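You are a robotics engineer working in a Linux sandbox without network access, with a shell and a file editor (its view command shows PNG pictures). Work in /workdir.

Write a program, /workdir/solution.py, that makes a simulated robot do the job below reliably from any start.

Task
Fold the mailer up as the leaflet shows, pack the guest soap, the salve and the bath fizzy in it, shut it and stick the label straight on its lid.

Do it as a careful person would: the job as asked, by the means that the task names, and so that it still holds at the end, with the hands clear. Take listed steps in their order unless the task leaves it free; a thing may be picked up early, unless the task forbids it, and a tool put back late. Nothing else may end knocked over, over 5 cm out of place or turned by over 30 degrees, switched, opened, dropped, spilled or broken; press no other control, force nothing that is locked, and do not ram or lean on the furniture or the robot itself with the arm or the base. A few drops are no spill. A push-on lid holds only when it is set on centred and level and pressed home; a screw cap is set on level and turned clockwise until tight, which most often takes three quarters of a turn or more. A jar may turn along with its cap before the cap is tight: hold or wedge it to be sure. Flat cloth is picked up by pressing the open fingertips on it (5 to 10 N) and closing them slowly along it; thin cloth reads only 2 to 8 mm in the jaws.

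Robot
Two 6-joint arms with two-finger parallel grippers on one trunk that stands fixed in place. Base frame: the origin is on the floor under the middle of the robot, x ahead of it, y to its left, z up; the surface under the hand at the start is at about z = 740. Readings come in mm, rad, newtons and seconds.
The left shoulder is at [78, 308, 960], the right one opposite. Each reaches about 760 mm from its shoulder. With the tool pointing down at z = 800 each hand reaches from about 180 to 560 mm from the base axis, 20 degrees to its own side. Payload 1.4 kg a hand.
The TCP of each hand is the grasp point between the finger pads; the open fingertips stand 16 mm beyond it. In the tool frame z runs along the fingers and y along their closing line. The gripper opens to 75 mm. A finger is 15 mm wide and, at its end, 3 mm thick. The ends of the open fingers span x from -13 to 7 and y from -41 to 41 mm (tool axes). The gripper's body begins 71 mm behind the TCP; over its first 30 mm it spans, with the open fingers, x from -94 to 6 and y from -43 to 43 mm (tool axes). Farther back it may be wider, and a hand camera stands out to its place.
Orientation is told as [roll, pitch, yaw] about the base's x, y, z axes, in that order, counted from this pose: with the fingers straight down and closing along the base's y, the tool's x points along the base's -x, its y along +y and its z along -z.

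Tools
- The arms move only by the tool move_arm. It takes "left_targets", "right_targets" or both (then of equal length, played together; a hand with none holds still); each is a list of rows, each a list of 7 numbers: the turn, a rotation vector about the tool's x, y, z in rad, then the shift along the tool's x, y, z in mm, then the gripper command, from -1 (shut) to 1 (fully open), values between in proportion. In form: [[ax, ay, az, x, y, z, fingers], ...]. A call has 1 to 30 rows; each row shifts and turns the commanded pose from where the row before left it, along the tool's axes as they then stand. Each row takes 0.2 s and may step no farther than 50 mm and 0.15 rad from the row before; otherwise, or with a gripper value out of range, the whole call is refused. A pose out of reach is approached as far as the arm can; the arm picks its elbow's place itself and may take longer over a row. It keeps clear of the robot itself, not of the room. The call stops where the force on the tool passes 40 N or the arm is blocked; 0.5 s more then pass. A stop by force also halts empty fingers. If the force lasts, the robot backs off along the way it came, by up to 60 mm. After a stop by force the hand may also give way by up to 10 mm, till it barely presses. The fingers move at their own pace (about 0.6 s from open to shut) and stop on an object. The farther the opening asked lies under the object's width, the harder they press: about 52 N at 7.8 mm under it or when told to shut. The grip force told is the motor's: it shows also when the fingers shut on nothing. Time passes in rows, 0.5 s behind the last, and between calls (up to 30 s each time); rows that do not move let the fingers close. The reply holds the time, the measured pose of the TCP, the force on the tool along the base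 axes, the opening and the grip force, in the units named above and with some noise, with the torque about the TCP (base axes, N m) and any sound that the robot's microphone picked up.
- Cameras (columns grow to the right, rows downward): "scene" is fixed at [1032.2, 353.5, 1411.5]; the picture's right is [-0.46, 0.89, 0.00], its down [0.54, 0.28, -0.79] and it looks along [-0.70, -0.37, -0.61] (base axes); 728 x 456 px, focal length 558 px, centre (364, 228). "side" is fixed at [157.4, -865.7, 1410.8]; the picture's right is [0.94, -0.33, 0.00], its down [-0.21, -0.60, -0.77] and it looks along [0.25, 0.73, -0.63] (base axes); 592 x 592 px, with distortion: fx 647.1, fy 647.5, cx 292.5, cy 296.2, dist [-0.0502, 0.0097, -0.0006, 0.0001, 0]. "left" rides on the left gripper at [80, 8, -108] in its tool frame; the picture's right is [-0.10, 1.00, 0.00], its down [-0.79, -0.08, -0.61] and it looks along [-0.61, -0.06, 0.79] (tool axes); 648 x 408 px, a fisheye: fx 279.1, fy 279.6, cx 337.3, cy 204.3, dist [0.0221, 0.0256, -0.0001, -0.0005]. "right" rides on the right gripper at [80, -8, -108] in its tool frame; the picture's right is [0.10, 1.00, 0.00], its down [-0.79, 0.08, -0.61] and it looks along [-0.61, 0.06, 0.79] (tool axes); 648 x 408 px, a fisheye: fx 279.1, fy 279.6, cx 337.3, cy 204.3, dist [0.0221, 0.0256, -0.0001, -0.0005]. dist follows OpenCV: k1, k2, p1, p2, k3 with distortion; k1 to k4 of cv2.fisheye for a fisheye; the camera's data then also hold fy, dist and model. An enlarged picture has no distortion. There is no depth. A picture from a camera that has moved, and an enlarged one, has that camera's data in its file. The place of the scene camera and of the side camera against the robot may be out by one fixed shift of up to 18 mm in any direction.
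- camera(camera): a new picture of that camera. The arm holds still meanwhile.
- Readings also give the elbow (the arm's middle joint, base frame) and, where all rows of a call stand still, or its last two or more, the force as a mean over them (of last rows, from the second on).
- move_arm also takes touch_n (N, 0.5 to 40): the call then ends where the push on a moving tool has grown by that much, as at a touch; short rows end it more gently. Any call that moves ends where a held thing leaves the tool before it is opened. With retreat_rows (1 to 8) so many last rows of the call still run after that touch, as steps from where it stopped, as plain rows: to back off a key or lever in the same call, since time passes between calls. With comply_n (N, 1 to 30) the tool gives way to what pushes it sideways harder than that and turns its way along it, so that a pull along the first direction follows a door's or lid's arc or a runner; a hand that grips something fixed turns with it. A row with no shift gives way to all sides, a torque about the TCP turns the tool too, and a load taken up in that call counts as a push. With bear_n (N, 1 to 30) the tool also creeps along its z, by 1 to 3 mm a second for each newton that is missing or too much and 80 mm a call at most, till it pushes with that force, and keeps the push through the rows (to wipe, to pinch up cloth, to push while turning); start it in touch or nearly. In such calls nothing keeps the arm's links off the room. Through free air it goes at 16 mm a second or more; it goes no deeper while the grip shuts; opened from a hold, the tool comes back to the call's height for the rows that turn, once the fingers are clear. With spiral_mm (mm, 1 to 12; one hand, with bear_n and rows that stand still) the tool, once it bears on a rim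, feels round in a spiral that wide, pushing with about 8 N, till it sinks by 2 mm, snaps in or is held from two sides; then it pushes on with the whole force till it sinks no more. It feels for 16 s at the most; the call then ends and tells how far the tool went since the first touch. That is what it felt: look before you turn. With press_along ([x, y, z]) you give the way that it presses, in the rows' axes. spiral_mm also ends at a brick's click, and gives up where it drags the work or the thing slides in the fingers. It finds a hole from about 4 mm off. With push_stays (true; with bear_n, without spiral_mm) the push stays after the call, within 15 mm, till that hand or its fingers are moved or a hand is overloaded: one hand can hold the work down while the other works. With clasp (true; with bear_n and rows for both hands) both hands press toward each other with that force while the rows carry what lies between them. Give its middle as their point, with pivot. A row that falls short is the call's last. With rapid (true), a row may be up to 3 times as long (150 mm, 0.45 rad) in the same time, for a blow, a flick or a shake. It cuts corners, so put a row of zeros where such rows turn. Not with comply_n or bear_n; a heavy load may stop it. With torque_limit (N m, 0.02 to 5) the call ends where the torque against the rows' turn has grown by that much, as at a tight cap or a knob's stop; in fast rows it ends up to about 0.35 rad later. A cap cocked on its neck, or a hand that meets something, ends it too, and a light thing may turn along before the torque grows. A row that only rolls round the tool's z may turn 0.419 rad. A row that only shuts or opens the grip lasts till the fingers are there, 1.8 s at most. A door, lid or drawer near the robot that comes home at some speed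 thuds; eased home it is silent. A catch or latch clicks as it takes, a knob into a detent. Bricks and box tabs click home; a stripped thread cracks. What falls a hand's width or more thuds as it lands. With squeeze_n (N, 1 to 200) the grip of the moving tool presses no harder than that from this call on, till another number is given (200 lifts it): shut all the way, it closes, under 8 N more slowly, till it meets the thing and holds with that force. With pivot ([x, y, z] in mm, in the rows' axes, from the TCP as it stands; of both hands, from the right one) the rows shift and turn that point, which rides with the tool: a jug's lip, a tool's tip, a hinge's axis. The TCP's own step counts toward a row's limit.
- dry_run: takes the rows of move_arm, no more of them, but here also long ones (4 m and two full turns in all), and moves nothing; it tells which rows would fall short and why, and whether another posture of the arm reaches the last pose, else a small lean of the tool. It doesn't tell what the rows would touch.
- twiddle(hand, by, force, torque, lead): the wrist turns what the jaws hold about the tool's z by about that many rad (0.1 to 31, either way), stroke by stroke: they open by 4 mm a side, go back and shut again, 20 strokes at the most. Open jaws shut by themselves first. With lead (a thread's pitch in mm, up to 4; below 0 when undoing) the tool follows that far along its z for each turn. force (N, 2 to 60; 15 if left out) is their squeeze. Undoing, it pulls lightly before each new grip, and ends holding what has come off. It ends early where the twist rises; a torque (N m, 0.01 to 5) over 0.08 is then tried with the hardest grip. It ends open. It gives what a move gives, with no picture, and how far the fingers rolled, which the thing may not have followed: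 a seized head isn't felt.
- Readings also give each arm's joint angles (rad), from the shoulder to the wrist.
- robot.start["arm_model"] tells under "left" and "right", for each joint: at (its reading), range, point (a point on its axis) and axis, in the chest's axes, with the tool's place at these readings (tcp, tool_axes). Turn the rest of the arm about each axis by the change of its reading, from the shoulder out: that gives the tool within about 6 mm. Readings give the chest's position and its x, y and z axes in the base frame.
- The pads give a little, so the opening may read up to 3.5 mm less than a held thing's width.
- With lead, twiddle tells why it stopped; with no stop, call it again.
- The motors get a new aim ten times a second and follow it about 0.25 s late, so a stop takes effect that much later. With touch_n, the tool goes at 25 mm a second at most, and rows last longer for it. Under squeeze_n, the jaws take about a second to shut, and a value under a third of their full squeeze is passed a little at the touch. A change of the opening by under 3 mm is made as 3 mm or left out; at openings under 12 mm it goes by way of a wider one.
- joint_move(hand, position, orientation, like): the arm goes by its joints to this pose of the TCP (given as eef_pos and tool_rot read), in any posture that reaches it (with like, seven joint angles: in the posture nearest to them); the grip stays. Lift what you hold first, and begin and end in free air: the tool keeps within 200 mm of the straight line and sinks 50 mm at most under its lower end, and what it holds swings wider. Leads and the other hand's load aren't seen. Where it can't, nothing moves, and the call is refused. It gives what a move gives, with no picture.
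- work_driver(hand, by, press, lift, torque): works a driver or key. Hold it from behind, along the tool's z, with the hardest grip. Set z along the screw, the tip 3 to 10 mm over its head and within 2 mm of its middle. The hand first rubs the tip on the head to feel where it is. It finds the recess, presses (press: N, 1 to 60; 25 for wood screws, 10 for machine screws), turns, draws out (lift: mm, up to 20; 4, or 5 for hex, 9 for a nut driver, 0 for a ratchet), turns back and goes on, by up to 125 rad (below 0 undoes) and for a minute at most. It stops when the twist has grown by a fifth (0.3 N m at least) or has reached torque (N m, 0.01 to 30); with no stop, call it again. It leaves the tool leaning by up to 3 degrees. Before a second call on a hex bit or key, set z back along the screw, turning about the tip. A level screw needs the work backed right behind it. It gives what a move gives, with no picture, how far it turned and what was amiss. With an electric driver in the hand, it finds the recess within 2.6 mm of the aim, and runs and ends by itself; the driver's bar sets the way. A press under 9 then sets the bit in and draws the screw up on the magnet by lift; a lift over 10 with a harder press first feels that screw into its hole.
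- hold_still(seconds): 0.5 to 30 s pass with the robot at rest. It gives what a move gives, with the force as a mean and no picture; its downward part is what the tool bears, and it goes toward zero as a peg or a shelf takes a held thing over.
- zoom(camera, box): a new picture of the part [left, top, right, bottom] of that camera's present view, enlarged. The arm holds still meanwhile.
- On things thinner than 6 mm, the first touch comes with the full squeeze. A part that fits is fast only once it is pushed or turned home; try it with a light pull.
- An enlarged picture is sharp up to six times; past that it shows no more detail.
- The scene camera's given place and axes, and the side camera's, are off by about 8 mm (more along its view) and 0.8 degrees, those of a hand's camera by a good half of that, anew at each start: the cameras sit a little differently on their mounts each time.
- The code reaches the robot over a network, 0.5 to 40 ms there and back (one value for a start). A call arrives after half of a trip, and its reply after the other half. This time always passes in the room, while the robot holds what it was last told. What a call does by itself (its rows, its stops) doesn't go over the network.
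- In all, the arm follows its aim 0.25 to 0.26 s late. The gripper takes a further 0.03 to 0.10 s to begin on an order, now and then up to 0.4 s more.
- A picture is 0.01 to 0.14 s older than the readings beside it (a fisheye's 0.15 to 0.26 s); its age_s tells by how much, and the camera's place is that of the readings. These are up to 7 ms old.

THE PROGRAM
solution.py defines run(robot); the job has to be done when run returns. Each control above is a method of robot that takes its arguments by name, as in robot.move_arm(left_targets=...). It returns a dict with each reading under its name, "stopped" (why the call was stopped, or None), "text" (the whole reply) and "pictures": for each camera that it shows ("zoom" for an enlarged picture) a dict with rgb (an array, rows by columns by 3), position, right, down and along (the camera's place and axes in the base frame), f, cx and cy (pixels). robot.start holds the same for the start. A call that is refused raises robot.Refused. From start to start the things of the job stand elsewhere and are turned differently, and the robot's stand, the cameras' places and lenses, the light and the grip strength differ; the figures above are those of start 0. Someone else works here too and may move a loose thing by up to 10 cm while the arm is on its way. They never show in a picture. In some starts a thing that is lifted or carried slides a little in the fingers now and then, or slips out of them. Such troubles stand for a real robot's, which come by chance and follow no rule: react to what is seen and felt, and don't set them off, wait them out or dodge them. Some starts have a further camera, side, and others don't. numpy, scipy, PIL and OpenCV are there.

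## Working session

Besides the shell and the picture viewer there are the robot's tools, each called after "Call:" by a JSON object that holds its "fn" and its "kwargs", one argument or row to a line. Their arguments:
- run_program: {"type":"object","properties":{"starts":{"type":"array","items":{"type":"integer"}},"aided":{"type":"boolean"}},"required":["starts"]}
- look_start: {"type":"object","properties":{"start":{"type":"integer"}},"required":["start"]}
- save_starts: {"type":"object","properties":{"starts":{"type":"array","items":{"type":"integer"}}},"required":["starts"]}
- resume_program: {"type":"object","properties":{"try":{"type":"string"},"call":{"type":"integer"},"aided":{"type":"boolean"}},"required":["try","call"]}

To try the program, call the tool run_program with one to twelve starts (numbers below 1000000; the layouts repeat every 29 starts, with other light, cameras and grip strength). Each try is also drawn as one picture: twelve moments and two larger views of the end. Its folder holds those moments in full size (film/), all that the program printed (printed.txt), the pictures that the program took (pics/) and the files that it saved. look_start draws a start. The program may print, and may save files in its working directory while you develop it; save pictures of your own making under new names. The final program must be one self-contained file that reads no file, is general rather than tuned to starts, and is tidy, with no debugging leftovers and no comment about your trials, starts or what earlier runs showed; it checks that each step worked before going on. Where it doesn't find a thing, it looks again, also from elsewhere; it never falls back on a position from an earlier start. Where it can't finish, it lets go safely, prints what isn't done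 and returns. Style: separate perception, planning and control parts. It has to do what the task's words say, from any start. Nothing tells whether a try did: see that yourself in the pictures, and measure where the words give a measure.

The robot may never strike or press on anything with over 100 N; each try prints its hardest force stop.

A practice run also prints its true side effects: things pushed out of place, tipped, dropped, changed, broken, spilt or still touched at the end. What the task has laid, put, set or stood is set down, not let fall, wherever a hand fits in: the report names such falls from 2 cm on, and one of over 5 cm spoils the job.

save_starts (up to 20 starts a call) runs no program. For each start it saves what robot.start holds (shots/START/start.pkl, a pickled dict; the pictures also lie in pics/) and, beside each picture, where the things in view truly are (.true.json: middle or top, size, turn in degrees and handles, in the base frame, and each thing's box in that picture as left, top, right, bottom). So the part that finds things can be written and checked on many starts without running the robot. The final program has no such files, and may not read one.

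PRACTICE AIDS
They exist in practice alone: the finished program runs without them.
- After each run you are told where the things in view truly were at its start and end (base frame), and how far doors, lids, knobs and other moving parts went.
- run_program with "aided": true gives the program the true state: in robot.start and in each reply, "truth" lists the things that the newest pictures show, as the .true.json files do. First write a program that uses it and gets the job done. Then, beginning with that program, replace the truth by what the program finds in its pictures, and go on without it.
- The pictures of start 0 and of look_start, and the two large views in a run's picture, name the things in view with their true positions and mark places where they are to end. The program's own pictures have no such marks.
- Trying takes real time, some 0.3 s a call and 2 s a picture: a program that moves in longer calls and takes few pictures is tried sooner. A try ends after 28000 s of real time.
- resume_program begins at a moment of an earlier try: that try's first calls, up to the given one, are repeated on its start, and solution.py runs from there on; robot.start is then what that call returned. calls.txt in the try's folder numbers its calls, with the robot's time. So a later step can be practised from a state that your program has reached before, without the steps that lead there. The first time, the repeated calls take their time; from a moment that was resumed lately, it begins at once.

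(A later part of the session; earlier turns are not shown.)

Call:
{"fn": "resume_program", "kwargs": {
  "try": "062_start3",
  "call": 175,
  "aided": true
}}

```text
start 3: the program ran to its end; ended at 330 s after 26 calls; force stops 0; side effects: wj mailer left front ear is still touched; wj mailer left back ear is still touched; picture: runs/063_start3/film.png
truly, at the start (base frame, mm): mailer middle [417.0, -44.0, 741.0], turned -102.0 degrees; guest soap middle [525.0, 282.0, 757.0], turned 115.0 degrees; mailer inside top [420.0, -45.0, 743.0], turned -102.0 degrees; salve middle [602.0, 278.0, 756.0], turned 107.0 degrees; bath fizzy middle [620.0, 357.0, 756.0], turned -68.0 degrees; label middle [502.0, -438.0, 815.0], turned -72.0 degrees; body wash bottle middle [249.0, 667.0, 1155.0], turned 3.0 degrees; body wash bottle middle [368.0, 668.0, 1155.0], turned -3.0 degrees; body lotion bottle middle [249.0, 666.0, 842.0], turned 0.0 degrees; body wash bottle middle [309.0, 713.0, 1155.0], turned -1.0 degrees; body lotion bottle middle [132.0, 661.0, 842.0], turned 1.0 degrees; body lotion bottle middle [367.0, 664.0, 842.0], turned 1.0 degrees; body lotion bottle middle [310.0, 706.0, 842.0], turned 7.0 degrees; body wash bottle middle [426.0, 713.0, 1155.0], turned 7.0 degrees; body wash bottle middle [485.0, 672.0, 1155.0], turned 0.0 degrees; body lotion bottle middle [74.0, 706.0, 842.0], turned 5.0 degrees
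truly, at the end (base frame, mm): mailer middle [389.0, -25.0, 742.0], turned -90.0 degrees; guest soap middle [525.0, 282.0, 757.0], turned 115.0 degrees; mailer inside top [393.0, -25.0, 743.0], turned -90.0 degrees; salve middle [602.0, 278.0, 756.0], turned 107.0 degrees; bath fizzy middle [620.0, 357.0, 756.0], turned -68.0 degrees; label middle [502.0, -438.0, 815.0], turned -72.0 degrees; mailer left front ear middle [357.0, 70.0, 770.0], turned to 89.4 degrees (shut 90.0, open 0.0); mailer left back ear middle [422.0, 71.0, 771.0], turned to 89.4 degrees (shut 90.0, open 0.0); mailer left outer wall middle [388.0, 103.0, 742.0], turned to 0.9 degrees (shut 90.0, open 0.0); mailer left wall top middle [388.0, 135.0, 742.0], turned to 0.1 degrees (shut 90.0, open 0.0); mailer right wall top middle [390.0, -120.0, 800.0], turned to 80.5 degrees (shut 90.0, open 0.0); mailer right front ear middle [358.0, -120.0, 770.0], turned to 89.5 degrees (shut 90.0, open 0.0); mailer left inner wall middle [388.0, 167.0, 743.0], turned to 0.0 degrees (shut 90.0, open 0.0); mailer right inner wall middle [390.0, -116.0, 772.0], turned to 98.7 degrees (shut 90.0, open 0.0); mailer right outer wall middle [390.0, -123.0, 771.0], turned to 89.6 degrees (shut 90.0, open 0.0); mailer front wall middle [332.0, -25.0, 770.0], turned to 89.0 degrees (shut 90.0, open 0.0)
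truly, parts that move: mailer right lid wing turns from 90 (shut) to 0 (open) degrees: 24.9 at the start, -6.2 to 24.9 on the way, 6.6 at the end; mailer left front ear turns from 90 (shut) to 0 (open) degrees: 0.4 at the start, 0.4 to 122.3 on the way, 89.4 at the end; mailer front wall turns from 90 (shut) to 0 (open) degrees: 44.8 at the start, 44.8 to 99.6 on the way, 89 at the end; mailer right back ear turns from 90 (shut) to 0 (open) degrees: 0.1 at the start, 0.1 to 136.5 on the way, 89.5 at the end; mailer left outer wall turns from 90 (shut) to 0 (open) degrees: 0.7 at the start, 0.4 to 8.4 on the way, 0.9 at the end; mailer lid turns from 90 (shut) to 0 (open) degrees: 4.4 at the start, -1.3 to 4.6 on the way, -1.2 at the end; mailer left wall top turns from 90 (shut) to 0 (open) degrees: -0 at the start, -0 to 0.1 on the way, 0.1 at the end; mailer right outer wall turns from 90 (shut) to 0 (open) degrees: 0.2 at the start, -6.9 to 90.4 on the way, 89.6 at the end
```

```bash
cd /workdir && ./last.sh 3 420
```

```text
runs/063_start3 12:29
observe [387. -24. 741. -90.   0.] {}
rolled up t296 #179 L[-96.6  10.2   9.8] F[ 3.  3. -0.] g2.2 R[211.8   1.3  67.9] F[-1. -4.  1.] g39.5 | lfe=89 lo=8 lbe=89 front=90 back=87 | box [389. -23. 756. -90.   8.]
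pinch t300 #182 L[-93.6   8.6   9.2] F[-3. -3.  1.] g2.2 R[180.4   0.9  45.9] F[1. 4. 1.] g2.0 | ri=22 lfe=89 lo=1 lbe=89 rt=18 ro=13 rfe=87 rbe=79 | box [389. -25. 743. -90.   1.]
raised t310 #185 L[-94.   13.7  12. ] F[-2. -3.  6.] g2.2 R[ 88.2  -2.1 100.9] F[ 6. -0.  0.] g2.2 | ri=5 lfe=92 lbe=92 lo=1 rt=5 rf=7 ro=90 rfe=90 rbe=90 | box [391. -23. 745. -91.   3.]
left t312 #187 L[-93.3   8.8   9.8] F[-1. -1.  2.] g2.2 R[153.4  -6.8 118.5] F[-1. -1. -4.] g20.2 | lfe=89 lo=1 lbe=89 ri=8 rt=6 rf=7 front=90 back=87 | box [390. -26. 743. -89.   1.]
CHECKPOINT raised call 188
observe [390. -26. 743. -89.   1.] {}
   [194] stopped in row 1 (right hand): the held thing left the tool; the commanded pose is now the measured one
   [195] stopped in row 2 (right hand): the held thing left the tool; the commanded pose is now the measured one
   [197] heard: click, click
rolled t327 #197 L[-96.1   8.5   9.6] F[-2. -1. -0.] g2.2 R[ 92.6 -16.1  19.4] F[-0.  1.  3.] g9.8 | rfe=90 ri=100 ro=90 lfe=89 rt=80 lbe=89 lo=1 rbe=90 | box [389. -25. 742. -90.   0.]
done t329 #199 L[-96.1   8.5   9.6] F[-2. -2. -0.] g2.2 R[ 94.9 -48.3 109.4] F[-0.  2. -3.] g44.8 | lfe=89 lbe=89 lo=1 rt=80 rfe=90 ri=99 ro=90 front=89 | box [389. -25. 742. -90.   0.]
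CHECKPOINT done call 201
```

```bash
cd /workdir
python3 - <<'E'
p='/workdir/src/60_job.py'; s=open(p).read()
old=s[s.index('        apart = self.here(hand).but((0, 0, 4), opening=45)'):s.index('    def survey')]
new='''
    def let_go(self, hand):
        apart = self.here(hand).but((0, 0, 4), opening=45)
        self.go(hand, [apart] * 3 + [apart.but(back=90)], 100)

'''
open(p,'w').write(s.replace(old,new))
E
cat > exp/e39.py <<'E'
def run(robot):
    job=self=begin(robot); rig=job.rig
    PEEK.update(['free','rolled up','raised','done'])
    job.observe(); job.roll_side('right'); job.go('right',[job.last['right'].but(opening=3)]); job.let_go('left'); FRESH[0]=True; job.mark('free'); checkpoint(job,'half')
    job.fold_side('left'); checkpoint(job,'raised'); job.observe(); job.roll_side('left'); job.let_go('left'); job.let_go('right'); job.rest(); job.observe(); job.mark('done'); checkpoint(job,'done')
E
python3 build.py exp/e39.py runs/063_start3/ck_raised.pkl
```

```text
resume at call 188
```

Call:
{"fn": "resume_program", "kwargs": {
  "try": "063_start3",
  "call": 188,
  "aided": true
}}

```text
start 3: the program ran to its end; ended at 377 s after 41 calls; force stops 0; side effects: none; picture: runs/064_start3/film.png
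truly, at the start (base frame, mm): mailer middle [417.0, -44.0, 741.0], turned -102.0 degrees; guest soap middle [525.0, 282.0, 757.0], turned 115.0 degrees; mailer inside top [420.0, -45.0, 743.0], turned -102.0 degrees; salve middle [602.0, 278.0, 756.0], turned 107.0 degrees; bath fizzy middle [620.0, 357.0, 756.0], turned -68.0 degrees; label middle [502.0, -438.0, 815.0], turned -72.0 degrees; body wash bottle middle [249.0, 667.0, 1155.0], turned 3.0 degrees; body wash bottle middle [368.0, 668.0, 1155.0], turned -3.0 degrees; body lotion bottle middle [249.0, 666.0, 842.0], turned 0.0 degrees; body wash bottle middle [309.0, 713.0, 1155.0], turned -1.0 degrees; body lotion bottle middle [132.0, 661.0, 842.0], turned 1.0 degrees; body lotion bottle middle [367.0, 664.0, 842.0], turned 1.0 degrees; body lotion bottle middle [310.0, 706.0, 842.0], turned 7.0 degrees; body wash bottle middle [426.0, 713.0, 1155.0], turned 7.0 degrees; body wash bottle middle [485.0, 672.0, 1155.0], turned 0.0 degrees; body lotion bottle middle [74.0, 706.0, 842.0], turned 5.0 degrees
truly, at the end (base frame, mm): mailer middle [388.0, -24.0, 741.0], turned -89.0 degrees; guest soap middle [525.0, 282.0, 757.0], turned 115.0 degrees; mailer inside top [392.0, -24.0, 743.0], turned -89.0 degrees; salve middle [602.0, 278.0, 756.0], turned 107.0 degrees; bath fizzy middle [620.0, 357.0, 756.0], turned -68.0 degrees; label middle [502.0, -438.0, 815.0], turned -72.0 degrees; mailer right lid wing middle [459.0, -131.0, 855.0], turned to 6.6 degrees (shut 90.0, open 0.0); mailer right wall top middle [389.0, -119.0, 800.0], turned to 76.1 degrees (shut 90.0, open 0.0); mailer right front ear middle [354.0, -120.0, 772.0], turned to 89.5 degrees (shut 90.0, open 0.0); mailer left wall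 top middle [385.0, 112.0, 789.0], turned to 42.8 degrees (shut 90.0, open 0.0); mailer right outer wall middle [389.0, -123.0, 771.0], turned to 89.6 degrees (shut 90.0, open 0.0); mailer right inner wall middle [389.0, -116.0, 773.0], turned to 103.0 degrees (shut 90.0, open 0.0); mailer left inner wall middle [386.0, 86.0, 805.0], turned to 62.0 degrees (shut 90.0, open 0.0); mailer left lid wing middle [457.0, 85.0, 854.0], turned to 0.1 degrees (shut 90.0, open 0.0); mailer right back ear middle [425.0, -119.0, 772.0], turned to 89.5 degrees (shut 90.0, open 0.0); mailer left front ear middle [350.0, 74.0, 772.0], turned to 80.6 degrees (shut 90.0, open 0.0)
truly, parts that move: mailer left front ear turns from 90 (shut) to 0 (open) degrees: 89.2 at the start, 70.7 to 92 on the way, 80.6 at the end; mailer left back ear turns from 90 (shut) to 0 (open) degrees: 89.2 at the start, 66 to 91.8 on the way, 80.7 at the end; mailer left outer wall turns from 90 (shut) to 0 (open) degrees: 0.4 at the start, -5.8 to 90.4 on the way, 49.6 at the end; mailer right lid wing turns from 90 (shut) to 0 (open) degrees: 6.6 at the start, 6.6 to 6.6 on the way, 6.6 at the end; mailer left wall top turns from 90 (shut) to 0 (open) degrees: -0 at the start, -1.7 to 79.5 on the way, 42.8 at the end; mailer right front ear turns from 90 (shut) to 0 (open) degrees: 87.4 at the start, 87.3 to 90 on the way, 89.5 at the end; mailer right back ear turns from 90 (shut) to 0 (open) degrees: 78.7 at the start, 78.7 to 90 on the way, 89.5 at the end; mailer left inner wall turns from 90 (shut) to 0 (open) degrees: -0 at the start, -1.1 to 110.3 on the way, 62 at the end
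```

```bash
cd /workdir && ./last.sh 4 380
```

```text
runs/064_start3 12:33
observe [390. -26. 743. -89.   1.] {}
   [194] stopped in row 1 (right hand): the held thing left the tool; the commanded pose is now the measured one
   [195] stopped in row 2 (right hand): the held thing left the tool; the commanded pose is now the measured one
   [196] stopped in row 2 (right hand): the held thing left the tool; the commanded pose is now the measured one
rolled t328 #197 L[-96.    8.4   9.7] F[-1. -1. -0.] g2.2 R[ 93.  -16.   20.6] F[-1. -1.  9.] g10.1 | rfe=90 ri=110 ro=90 lfe=89 rt=69 lbe=89 lo=1 rbe=90 | box [389. -25. 742. -90.   0.]
free t331 #200 L[-96.7 -33.5  91.5] F[ 0.  2. -1.] g44.5 R[ 93.7 -15.3  20. ] F[ 3. -6.  9.] g8.4 | rfe=90 ri=105 ro=90 rt=76 rbe=90 lfe=71 front=88 lbe=66 lo=1 | box [389. -25. 741. -89.   0.]
CHECKPOINT half call 202
observe [389. -25. 741. -89.   0.] {}
rolled up t336 #206 L[-212.1    2.2   70.8] F[-1. -5.  1.] g39.5 R[ 97.6 -14.5  20.5] F[0. 0. 8.] g8.4 | rfe=90 ri=105 ro=90 rt=75 rbe=90 front=83 lo=1 rf=7 | box [388. -26. 756. -89.   8.]
pinch t340 #209 L[-179.6   -0.1   49.4] F[ 0.  3. -2.] g2.0 R[ 92.9 -14.3  20.3] F[ 2. -3.  7.] g8.4 | rfe=90 li=22 ri=105 ro=90 rt=76 lt=17 rbe=90 lo=14 lfe=71 lbe=66 | box [388. -22. 743. -89.   1.]
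raised t350 #211 L[-91.1  -0.1 105.1] F[-8. -0. -0.] g2.2 R[ 91.2 -10.1  21.9] F[ 2. -2.  9.] g8.4 | rfe=90 ri=103 ro=90 rt=77 lt=10 rbe=90 lo=90 lfe=90 | box [391. -19. 746. -88.   3.]
left t353 #213 L[-151.1   -6.6  121.8] F[ 1.  1. -3.] g20.2 R[ 91.9 -14.5  20. ] F[0. 0. 6.] g8.4 | rfe=90 ri=104 ro=90 rt=76 li=5 rbe=90 lt=16 front=83 lfe=80 | box [389. -22. 743. -89.   1.]
CHECKPOINT raised call 214
observe [389. -22. 743. -89.   1.] {}
   [221] stopped in row 1 (left hand): the held thing left the tool; the commanded pose is now the measured one
   [222] stopped in row 2 (left hand): the held thing left the tool; the commanded pose is now the measured one
rolled t369 #223 L[-92.5 -15.7  18.5] F[-3. -3.  4.] g8.7 R[ 97.1 -13.9  20.6] F[ 1. -1.  0.] g8.4 | lfe=90 rfe=90 ri=104 ro=90 li=110 lo=90 rt=76 lt=70 rbe=90 lbe=90 | box [388. -24. 742. -89.   0.]
observe [388. -24. 741. -89.   0.] {}
done t376 #227 L[-337.   -92.   219.6] F[ 0.  2. -0.] g0.0 R[ 283.3 -102.8  219.9] F[ 0.  0. -3.] g0.0 | rf=7 rt=76 rfe=90 lt=43 ro=90 ri=103 li=62 rbe=90 lfe=81 | box [388. -24. 741. -89.   0.]
CHECKPOINT done call 229
```

View /workdir/tmp/m.png

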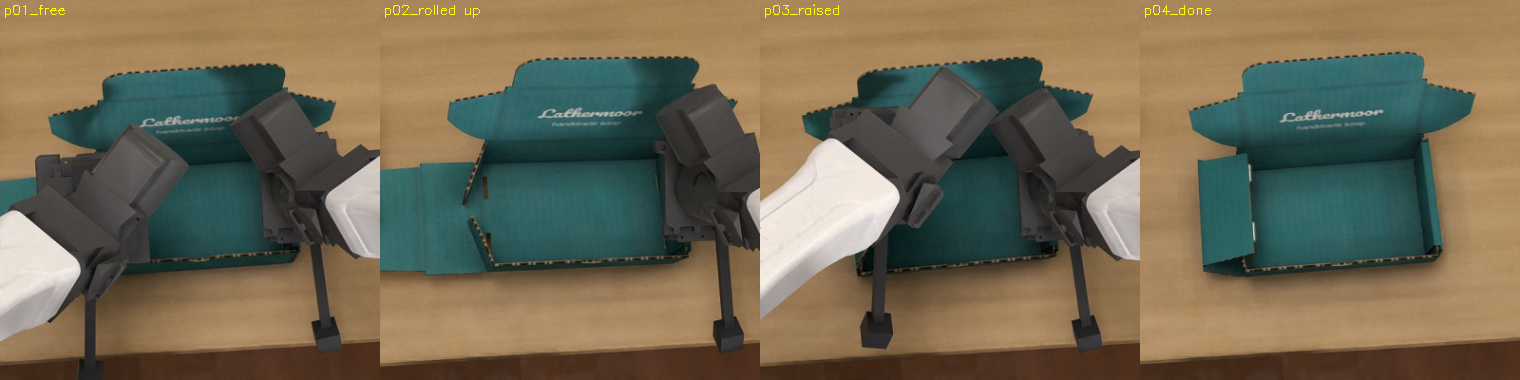

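```bash
cd /workdir && python3 - <<'E'
p='/workdir/src/45_folds.py'; s=open(p).read()
old=s[s.index('def squeeze_wing'):]
new='''def squeeze_wing():
    """The fingers close the roof into a double wall without dragging its tabs on the floor."""
    return [Waypoint((x, -18, z), -90, (lean, -21), opening, finger=-RIGHTWARD)
            for x, z, lean, opening in ((74, 22, -5, 29), (80, 24, -2, 22), (86, 26, 1, 15), (90, 26, 2, DOUBLE_WALL))]


def holding_side(newtons=0.0, rock=0.0):
    """Fingers that pinch a double wall and push it down."""
    return Waypoint((94.5, -18, 24), -90, (0, rock - 21), 0.0, newtons * DOWN)
'''
open(p,'w').write(s.replace(old,new))
E
cat > exp/e39.py <<'E'
def run(robot):
    job=self=begin(robot); rig=job.rig
    PEEK.update(['done'])
    job.observe(); job.roll_side('left'); checkpoint(job,'closed')
    for i,w in enumerate([holding_side(),holding_side(8),holding_side(16),holding_side(24),holding_side(24,-5),holding_side(24,3),holding_side()]):
        job.go('left',[w],20,squeeze_n=12); job.mark(f's{i}')
    job.let_go('left'); job.mark('l')
    for i,w in enumerate([holding_side(),holding_side(16),holding_side(30),holding_side(30,-5),holding_side(30,3),holding_side()]):
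        job.go('right',[w.but((0,0,-4))],20,squeeze_n=12); job.mark(f's{i}')
    job.let_go('right'); job.rest(); job.observe(); job.mark('done'); checkpoint(job,'done')
E
python3 build.py exp/e39.py runs/064_start3/ck_raised.pkl
```

```text
resume at call 214
```

Call:
{"fn": "resume_program", "kwargs": {
  "try": "064_start3",
  "call": 214,
  "aided": true
}}

```text
start 3: the program ran to its end; ended at 392 s after 27 calls; force stops 0; side effects: none; picture: runs/065_start3/film.png
truly, at the start (base frame, mm): mailer middle [417.0, -44.0, 741.0], turned -102.0 degrees; guest soap middle [525.0, 282.0, 757.0], turned 115.0 degrees; mailer inside top [420.0, -45.0, 743.0], turned -102.0 degrees; salve middle [602.0, 278.0, 756.0], turned 107.0 degrees; bath fizzy middle [620.0, 357.0, 756.0], turned -68.0 degrees; label middle [502.0, -438.0, 815.0], turned -72.0 degrees; body wash bottle middle [249.0, 667.0, 1155.0], turned 3.0 degrees; body wash bottle middle [368.0, 668.0, 1155.0], turned -3.0 degrees; body lotion bottle middle [249.0, 666.0, 842.0], turned 0.0 degrees; body wash bottle middle [309.0, 713.0, 1155.0], turned -1.0 degrees; body lotion bottle middle [132.0, 661.0, 842.0], turned 1.0 degrees; body lotion bottle middle [367.0, 664.0, 842.0], turned 1.0 degrees; body lotion bottle middle [310.0, 706.0, 842.0], turned 7.0 degrees; body wash bottle middle [426.0, 713.0, 1155.0], turned 7.0 degrees; body wash bottle middle [485.0, 672.0, 1155.0], turned 0.0 degrees; body lotion bottle middle [74.0, 706.0, 842.0], turned 5.0 degrees
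truly, at the end (base frame, mm): mailer middle [381.0, -25.0, 741.0], turned -89.0 degrees; guest soap middle [525.0, 282.0, 757.0], turned 115.0 degrees; mailer inside top [385.0, -25.0, 743.0], turned -89.0 degrees; salve middle [602.0, 278.0, 756.0], turned 107.0 degrees; bath fizzy middle [620.0, 357.0, 756.0], turned -68.0 degrees; label middle [502.0, -438.0, 815.0], turned -72.0 degrees; mailer right lid wing middle [451.0, -131.0, 855.0], turned to 6.6 degrees (shut 90.0, open 0.0); mailer right wall top middle [383.0, -120.0, 800.0], turned to 78.4 degrees (shut 90.0, open 0.0); mailer right front ear middle [348.0, -121.0, 772.0], turned to 89.5 degrees (shut 90.0, open 0.0); mailer right outer wall middle [383.0, -123.0, 771.0], turned to 89.6 degrees (shut 90.0, open 0.0); mailer right inner wall middle [383.0, -116.0, 772.0], turned to 100.7 degrees (shut 90.0, open 0.0); mailer left lid wing middle [449.0, 85.0, 855.0], turned to 0.1 degrees (shut 90.0, open 0.0); mailer right back ear middle [418.0, -119.0, 772.0], turned to 89.4 degrees (shut 90.0, open 0.0); mailer left wall top middle [379.0, 70.0, 800.0], turned to 74.3 degrees (shut 90.0, open 0.0); mailer left front ear middle [344.0, 70.0, 772.0], turned to 89.5 degrees (shut 90.0, open 0.0); mailer left outer wall middle [379.0, 74.0, 771.0], turned to 89.7 degrees (shut 90.0, open 0.0)
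truly, parts that move: mailer left front ear turns from 90 (shut) to 0 (open) degrees: 89.2 at the start, 70.7 to 90.7 on the way, 89.5 at the end; mailer left outer wall turns from 90 (shut) to 0 (open) degrees: 0.9 at the start, -5.8 to 90.4 on the way, 89.7 at the end; mailer left back ear turns from 90 (shut) to 0 (open) degrees: 89.4 at the start, 66 to 90.6 on the way, 89.5 at the end; mailer right inner wall turns from 90 (shut) to 0 (open) degrees: 8.2 at the start, 7.9 to 109.6 on the way, 100.7 at the end; mailer left wall top turns from 90 (shut) to 0 (open) degrees: 0.1 at the start, -1.7 to 79.2 on the way, 74.3 at the end; mailer right wall top turns from 90 (shut) to 0 (open) degrees: 5.7 at the start, 5.6 to 99 on the way, 78.4 at the end; mailer left inner wall turns from 90 (shut) to 0 (open) degrees: 0 at the start, -1.1 to 110.5 on the way, 104.7 at the end; mailer right lid wing turns from 90 (shut) to 0 (open) degrees: 6.6 at the start, 6.6 to 6.6 on the way, 6.6 at the end
```

```bash
cd /workdir && ./last.sh 4 380
```

```text
runs/065_start3 12:36
observe [389. -22. 743. -89.   1.] {}
rolled t366 #221 L[-91.8 -13.9  27.4] F[-1. -1.  0.] g10.6 R[ 97.2 -14.7  20. ] F[-1.  0.  5.] g8.4 | rfe=90 lfe=90 ri=104 ro=90 li=108 lo=90 lt=69 rt=76 lbe=90 rbe=90 | box [388. -24. 742. -89.   0.]
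CHECKPOINT closed call 222
s0 t368 #223 L[-92.  -14.6  27.3] F[-2. -3.  3.] g9.0 R[ 97.1 -14.7  20. ] F[0. 1. 5.] g8.4 | rfe=90 lfe=90 ri=104 ro=90 li=110 lo=90 lt=70 rt=76 lbe=90 rbe=90 | box [388. -24. 741. -89.   0.]
s1 t369 #224 L[-91.7 -15.7  26.3] F[ 1.  1. 12.] g9.0 R[ 97.1 -14.7  20. ] F[0. 1. 6.] g8.4 | rfe=90 lfe=90 ri=104 ro=90 li=110 lo=90 lt=70 rt=76 lbe=90 rbe=90 | box [388. -24. 741. -89.   0.]
s2 t371 #225 L[-92.6 -15.8  22.9] F[-2. -2. 14.] g9.2 R[ 97.1 -14.6  20. ] F[ 1. -1.  7.] g8.4 | rfe=90 lfe=90 li=105 ri=104 lo=90 ro=90 lt=75 rt=76 lbe=90 rbe=90 | box [388. -24. 741. -89.   0.]
s3 t372 #226 L[-93.2 -17.3  19. ] F[ 1.  1. 15.] g9.2 R[ 97.  -14.6  20. ] F[-0.  0.  7.] g8.4 | rfe=90 lfe=90 li=105 lo=90 ri=104 ro=90 lt=75 rt=76 lbe=90 rbe=90 | box [388. -24. 741. -89.   0.]
s4 t373 #227 L[-92.2 -17.7  17.7] F[ 2.  5. 10.] g9.2 R[ 97.1 -14.6  20. ] F[ 0. -0.  7.] g8.4 | rfe=90 lfe=90 li=105 lo=90 ri=104 ro=90 rt=76 lt=76 lbe=90 rbe=90 | box [388. -24. 741. -89.   0.]
s5 t374 #228 L[-94.  -17.8  16.9] F[-2. -2.  8.] g9.2 R[ 97.1 -14.6  20. ] F[ 0. -1.  5.] g8.4 | rfe=90 lfe=90 li=105 lo=90 ri=104 ro=90 rt=76 lt=76 lbe=90 rbe=90 | box [388. -24. 741. -89.   0.]
s6 t376 #229 L[-93.7 -18.1  23.1] F[ 4.  4. -0.] g9.2 R[ 95.5 -14.7  20.1] F[1. 0. 4.] g8.4 | rfe=90 lfe=90 li=105 lo=90 ri=104 ro=90 rt=77 lt=75 lbe=90 rbe=90 | box [386. -21. 743. -88.   1.]
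l t378 #230 L[-93.  -48.7 112.2] F[-1. -0. -2.] g45.1 R[ 95.5 -14.6  20.1] F[-1.  0.  7.] g8.4 | rfe=90 ri=104 ro=90 rt=76 rbe=90 lt=74 lfe=90 front=83 li=105 lo=90 | box [386. -21. 742. -88.   0.]
s0 t379 #231 L[-93.  -48.7 112.3] F[-0. -0. -3.] g45.1 R[ 93.1 -16.8  20.8] F[ 4. -3.  0.] g9.0 | rfe=90 ri=104 ro=90 rt=76 rbe=90 lt=74 lfe=90 front=83 li=105 lo=90 | box [385. -21. 742. -89.   0.]
s1 t380 #232 L[-93.  -48.7 112.3] F[-1. -1. -3.] g45.1 R[ 93.6 -18.3  18.4] F[-1.  0. 16.] g9.0 | rfe=90 ri=102 ro=90 rt=78 rbe=90 lt=74 lfe=90 front=83 li=105 lo=90 | box [385. -21. 741. -89.   0.]
s2 t382 #233 L[-93.  -48.7 112.3] F[ 0.  1. -2.] g45.1 R[ 95.2 -20.9  11.6] F[-1.  1. 14.] g9.2 | rfe=90 ro=90 ri=101 rt=80 rbe=90 lt=74 lfe=90 front=83 li=105 lo=90 | box [385. -21. 741. -89.   0.]
s3 t383 #234 L[-93.  -48.7 112.3] F[-1. -0. -3.] g45.1 R[ 94.5 -21.4  10.5] F[-3.  5.  5.] g9.2 | rfe=90 ro=90 ri=100 rt=80 rbe=90 lt=74 lfe=90 front=83 li=105 lo=90 | box [384. -21. 742. -89.   0.]
s4 t384 #235 L[-93.  -48.7 112.3] F[-0.  1. -3.] g45.1 R[ 96.5 -23.2   9.4] F[ 1. -2.  9.] g9.2 | rfe=90 ro=90 ri=100 rt=80 rbe=90 lt=74 lfe=90 front=83 li=105 lo=90 | box [383. -22. 741. -89.   0.]
s5 t386 #236 L[-92.9 -48.7 112.3] F[-1. -0. -3.] g45.1 R[ 94.8 -21.   18.6] F[-2.  4. -0.] g9.2 | rfe=90 ro=90 ri=101 rt=79 rbe=90 lt=74 lfe=90 front=83 li=105 lo=90 | box [383. -23. 748. -89.   2.]
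observe [381. -25. 741. -89.   0.] {}
done t391 #239 L[-335.8  -83.2  220.9] F[-0. -1. -0.] g0.0 R[282.9 -96.4 219.1] F[ 1. -1. -2.] g0.0 | rf=7 rt=78 rfe=90 ro=90 ri=101 rbe=89 lt=74 lfe=90 lo=90 | box [381. -25. 741. -89.   0.]
CHECKPOINT done call 241
```

```bash
cd /workdir
cat > exp/e39.py <<'E'
def run(robot):
    job=self=begin(robot); rig=job.rig
    PEEK.update(['done'])
    for h in HANDS:
        w=Waypoint((92,-8,61),-30,(0,-8))
        job.do(h,[w.but((0,0,30)),w.but((0,0,5))])
        for n in (6,12,18,24,30): job.go(h,[w.but(force=n*DOWN)],20); job.mark(f'n{n}')
        rig.wait(4); job.go(h,[w.but((0,0,5)),w.but((0,0,40))]); job.mark('off'); job.rest(h)
    job.observe(); job.mark('done'); checkpoint(job,'done')
E
python3 build.py exp/e39.py runs/065_start3/ck_done.pkl
```

```text
resume at call 241
```

Call:
{"fn": "resume_program", "kwargs": {
  "try": "065_start3",
  "call": 241,
  "aided": true
}}

```text
start 3: the program ran to its end; ended at 432 s after 24 calls; force stops 0; side effects: none; picture: runs/066_start3/film.png
truly, at the start (base frame, mm): mailer middle [417.0, -44.0, 741.0], turned -102.0 degrees; guest soap middle [525.0, 282.0, 757.0], turned 115.0 degrees; mailer inside top [420.0, -45.0, 743.0], turned -102.0 degrees; salve middle [602.0, 278.0, 756.0], turned 107.0 degrees; bath fizzy middle [620.0, 357.0, 756.0], turned -68.0 degrees; label middle [502.0, -438.0, 815.0], turned -72.0 degrees; body wash bottle middle [249.0, 667.0, 1155.0], turned 3.0 degrees; body wash bottle middle [368.0, 668.0, 1155.0], turned -3.0 degrees; body lotion bottle middle [249.0, 666.0, 842.0], turned 0.0 degrees; body wash bottle middle [309.0, 713.0, 1155.0], turned -1.0 degrees; body lotion bottle middle [132.0, 661.0,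 842.0], turned 1.0 degrees; body lotion bottle middle [367.0, 664.0, 842.0], turned 1.0 degrees; body lotion bottle middle [310.0, 706.0, 842.0], turned 7.0 degrees; body wash bottle middle [426.0, 713.0, 1155.0], turned 7.0 degrees; body wash bottle middle [485.0, 672.0, 1155.0], turned 0.0 degrees; body lotion bottle middle [74.0, 706.0, 842.0], turned 5.0 degrees
truly, at the end (base frame, mm): mailer middle [381.0, -25.0, 741.0], turned -89.0 degrees; guest soap middle [525.0, 282.0, 757.0], turned 115.0 degrees; mailer inside top [385.0, -25.0, 743.0], turned -89.0 degrees; salve middle [602.0, 278.0, 756.0], turned 107.0 degrees; bath fizzy middle [620.0, 357.0, 756.0], turned -68.0 degrees; label middle [502.0, -438.0, 815.0], turned -72.0 degrees; mailer right lid wing middle [439.0, -132.0, 855.0], turned to 6.6 degrees (shut 90.0, open 0.0); mailer right wall top middle [383.0, -120.0, 800.0], turned to 86.1 degrees (shut 90.0, open 0.0); mailer right front ear middle [351.0, -121.0, 769.0], turned to 89.5 degrees (shut 90.0, open 0.0); mailer right outer wall middle [383.0, -123.0, 771.0], turned to 89.5 degrees (shut 90.0, open 0.0); mailer right inner wall middle [383.0, -116.0, 771.0], turned to 93.2 degrees (shut 90.0, open 0.0); mailer left lid wing middle [437.0, 85.0, 855.0], turned to 0.1 degrees (shut 90.0, open 0.0); mailer right back ear middle [415.0, -119.0, 770.0], turned to 89.5 degrees (shut 90.0, open 0.0); mailer left wall top middle [379.0, 70.0, 800.0], turned to 85.4 degrees (shut 90.0, open 0.0); mailer left front ear middle [347.0, 70.0, 769.0], turned to 89.5 degrees (shut 90.0, open 0.0); mailer tuck flap middle [441.0, -23.0, 935.0], turned to 0.2 degrees (shut 90.0, open 0.0)
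truly, parts that move: mailer right front ear turns from 90 (shut) to 0 (open) degrees: 89.5 at the start, 89.5 to 89.6 on the way, 89.5 at the end; mailer right inner wall turns from 90 (shut) to 0 (open) degrees: 103.9 at the start, 93.2 to 104.2 on the way, 93.2 at the end; mailer right outer wall turns from 90 (shut) to 0 (open) degrees: 89.7 at the start, 89.5 to 90.1 on the way, 89.5 at the end; mailer right wall top turns from 90 (shut) to 0 (open) degrees: 76.4 at the start, 76.1 to 86.1 on the way, 86.1 at the end; mailer left inner wall turns from 90 (shut) to 0 (open) degrees: 5.3 at the start, 5.3 to 110.5 on the way, 93.8 at the end; mailer right back ear turns from 90 (shut) to 0 (open) degrees: 89.5 at the start, 89.4 to 89.6 on the way, 89.5 at the end; mailer left wall top turns from 90 (shut) to 0 (open) degrees: 16.4 at the start, 16.4 to 85.4 on the way, 85.4 at the end; mailer left lid wing turns from 90 (shut) to 0 (open) degrees: 0.1 at the start, 0.1 to 0.1 on the way, 0.1 at the end
```

```bash
cd /workdir && ./last.sh 4 380
```

```text
runs/066_start3 12:39
n6 t398 #245 L[-91.3  -8.2  61.7] F[-2. -2.  4.] g0.0 R[282.7 -96.2 219.4] F[1. 2. 1.] g0.0 | lt=74 li=104 lo=90 lfe=90 lbe=90 front=83 back=83 | box [381. -25. 741. -89.   0.]
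n12 t399 #246 L[-91.9  -8.2  60.5] F[ 2.  1. 11.] g0.0 R[282.7 -96.2 219.4] F[0. 2. 1.] g0.0 | lt=78 li=101 lo=90 lfe=90 lbe=90 front=83 back=83 | box [381. -25. 741. -89.   0.]
   [247] heard: click, click
n18 t400 #247 L[-92.2  -8.3  59.1] F[-1. -2. 16.] g0.0 R[282.7 -96.2 219.4] F[1. 2. 0.] g0.0 | lt=80 li=99 lo=90 lfe=89 lbe=89 front=83 back=83 | box [381. -25. 741. -89.   0.]
n24 t401 #248 L[-91.8  -9.   58.4] F[-0.  1. 22.] g0.0 R[282.7 -96.2 219.4] F[ 1.  1. -0.] g0.0 | lt=85 li=96 lo=90 lfe=90 lbe=90 front=86 back=86 | box [381. -25. 742. -89.   0.]
n30 t402 #249 L[-93.5 -10.5  56.4] F[ 0. -1. 26.] g0.0 R[282.7 -96.2 219.4] F[0. 2. 1.] g0.0 | lt=85 li=95 lo=90 lfe=90 lbe=90 front=86 back=86 | box [381. -25. 742. -89.   0.]
off t408 #251 L[-91.   -5.7 101. ] F[-1. -1. -2.] g0.0 R[282.7 -96.2 219.4] F[1. 3. 1.] g0.0 | lt=85 li=94 lo=90 lfe=90 lbe=90 front=86 back=86 | box [381. -25. 741. -89.   0.]
   [255] heard: click, click
n6 t418 #255 L[-336.5  -83.1  220.6] F[ 1.  1. -2.] g0.0 R[ 92.  -10.8  60.7] F[-0. -0.  6.] g0.0 | rt=81 ri=98 ro=90 rfe=90 rbe=90 rf=7 front=89 back=89 | box [381. -25. 741. -89.   0.]
n12 t418 #256 L[-336.5  -83.1  220.6] F[ 1.  1. -2.] g0.0 R[ 92.2 -11.2  59.4] F[ 2. -4. 12.] g0.0 | rt=83 ri=97 ro=90 rfe=90 rbe=90 rf=7 front=89 back=89 | box [381. -25. 741. -89.   0.]
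n18 t419 #257 L[-336.5  -83.1  220.6] F[-0.  1. -2.] g0.0 R[ 91.8 -11.8  58.6] F[-1.  1. 17.] g0.0 | rt=85 ri=94 ro=90 rfe=90 rbe=90 rf=7 front=89 back=89 | box [381. -25. 742. -89.   0.]
n24 t420 #258 L[-336.5  -83.1  220.6] F[ 1. -1. -2.] g0.0 R[ 93.2 -12.9  57.5] F[-1.  1. 23.] g0.0 | rt=86 ri=93 ro=90 rfe=90 rbe=90 rf=7 front=89 back=89 | box [381. -25. 742. -89.   0.]
n30 t421 #259 L[-336.5  -83.1  220.6] F[-0.  0. -2.] g0.0 R[ 94.6 -14.1  55.9] F[ 0. -2. 27.] g0.0 | rt=86 ri=93 ro=90 rfe=90 rbe=90 rf=7 front=89 back=89 | box [381. -25. 742. -89.   0.]
off t428 #261 L[-336.5  -83.1  220.6] F[ 0.  0. -2.] g0.0 R[92.5 -8.1 99.2] F[-1.  1. -3.] g0.0 | rt=86 rf=7 ri=93 ro=90 rfe=90 rbe=90 front=89 back=89 | box [381. -25. 741. -89.   0.]
observe [381. -25. 741. -89.   0.] {}
done t431 #263 L[-336.5  -83.1  220.6] F[-1. -1. -2.] g0.0 R[280.9 -95.7 219.1] F[-0. -0. -2.] g0.0 | rf=7 rt=86 rfe=90 ro=90 ri=93 rbe=90 lt=85 lfe=90 | box [381. -25. 741. -89.   0.]
CHECKPOINT done call 265
```

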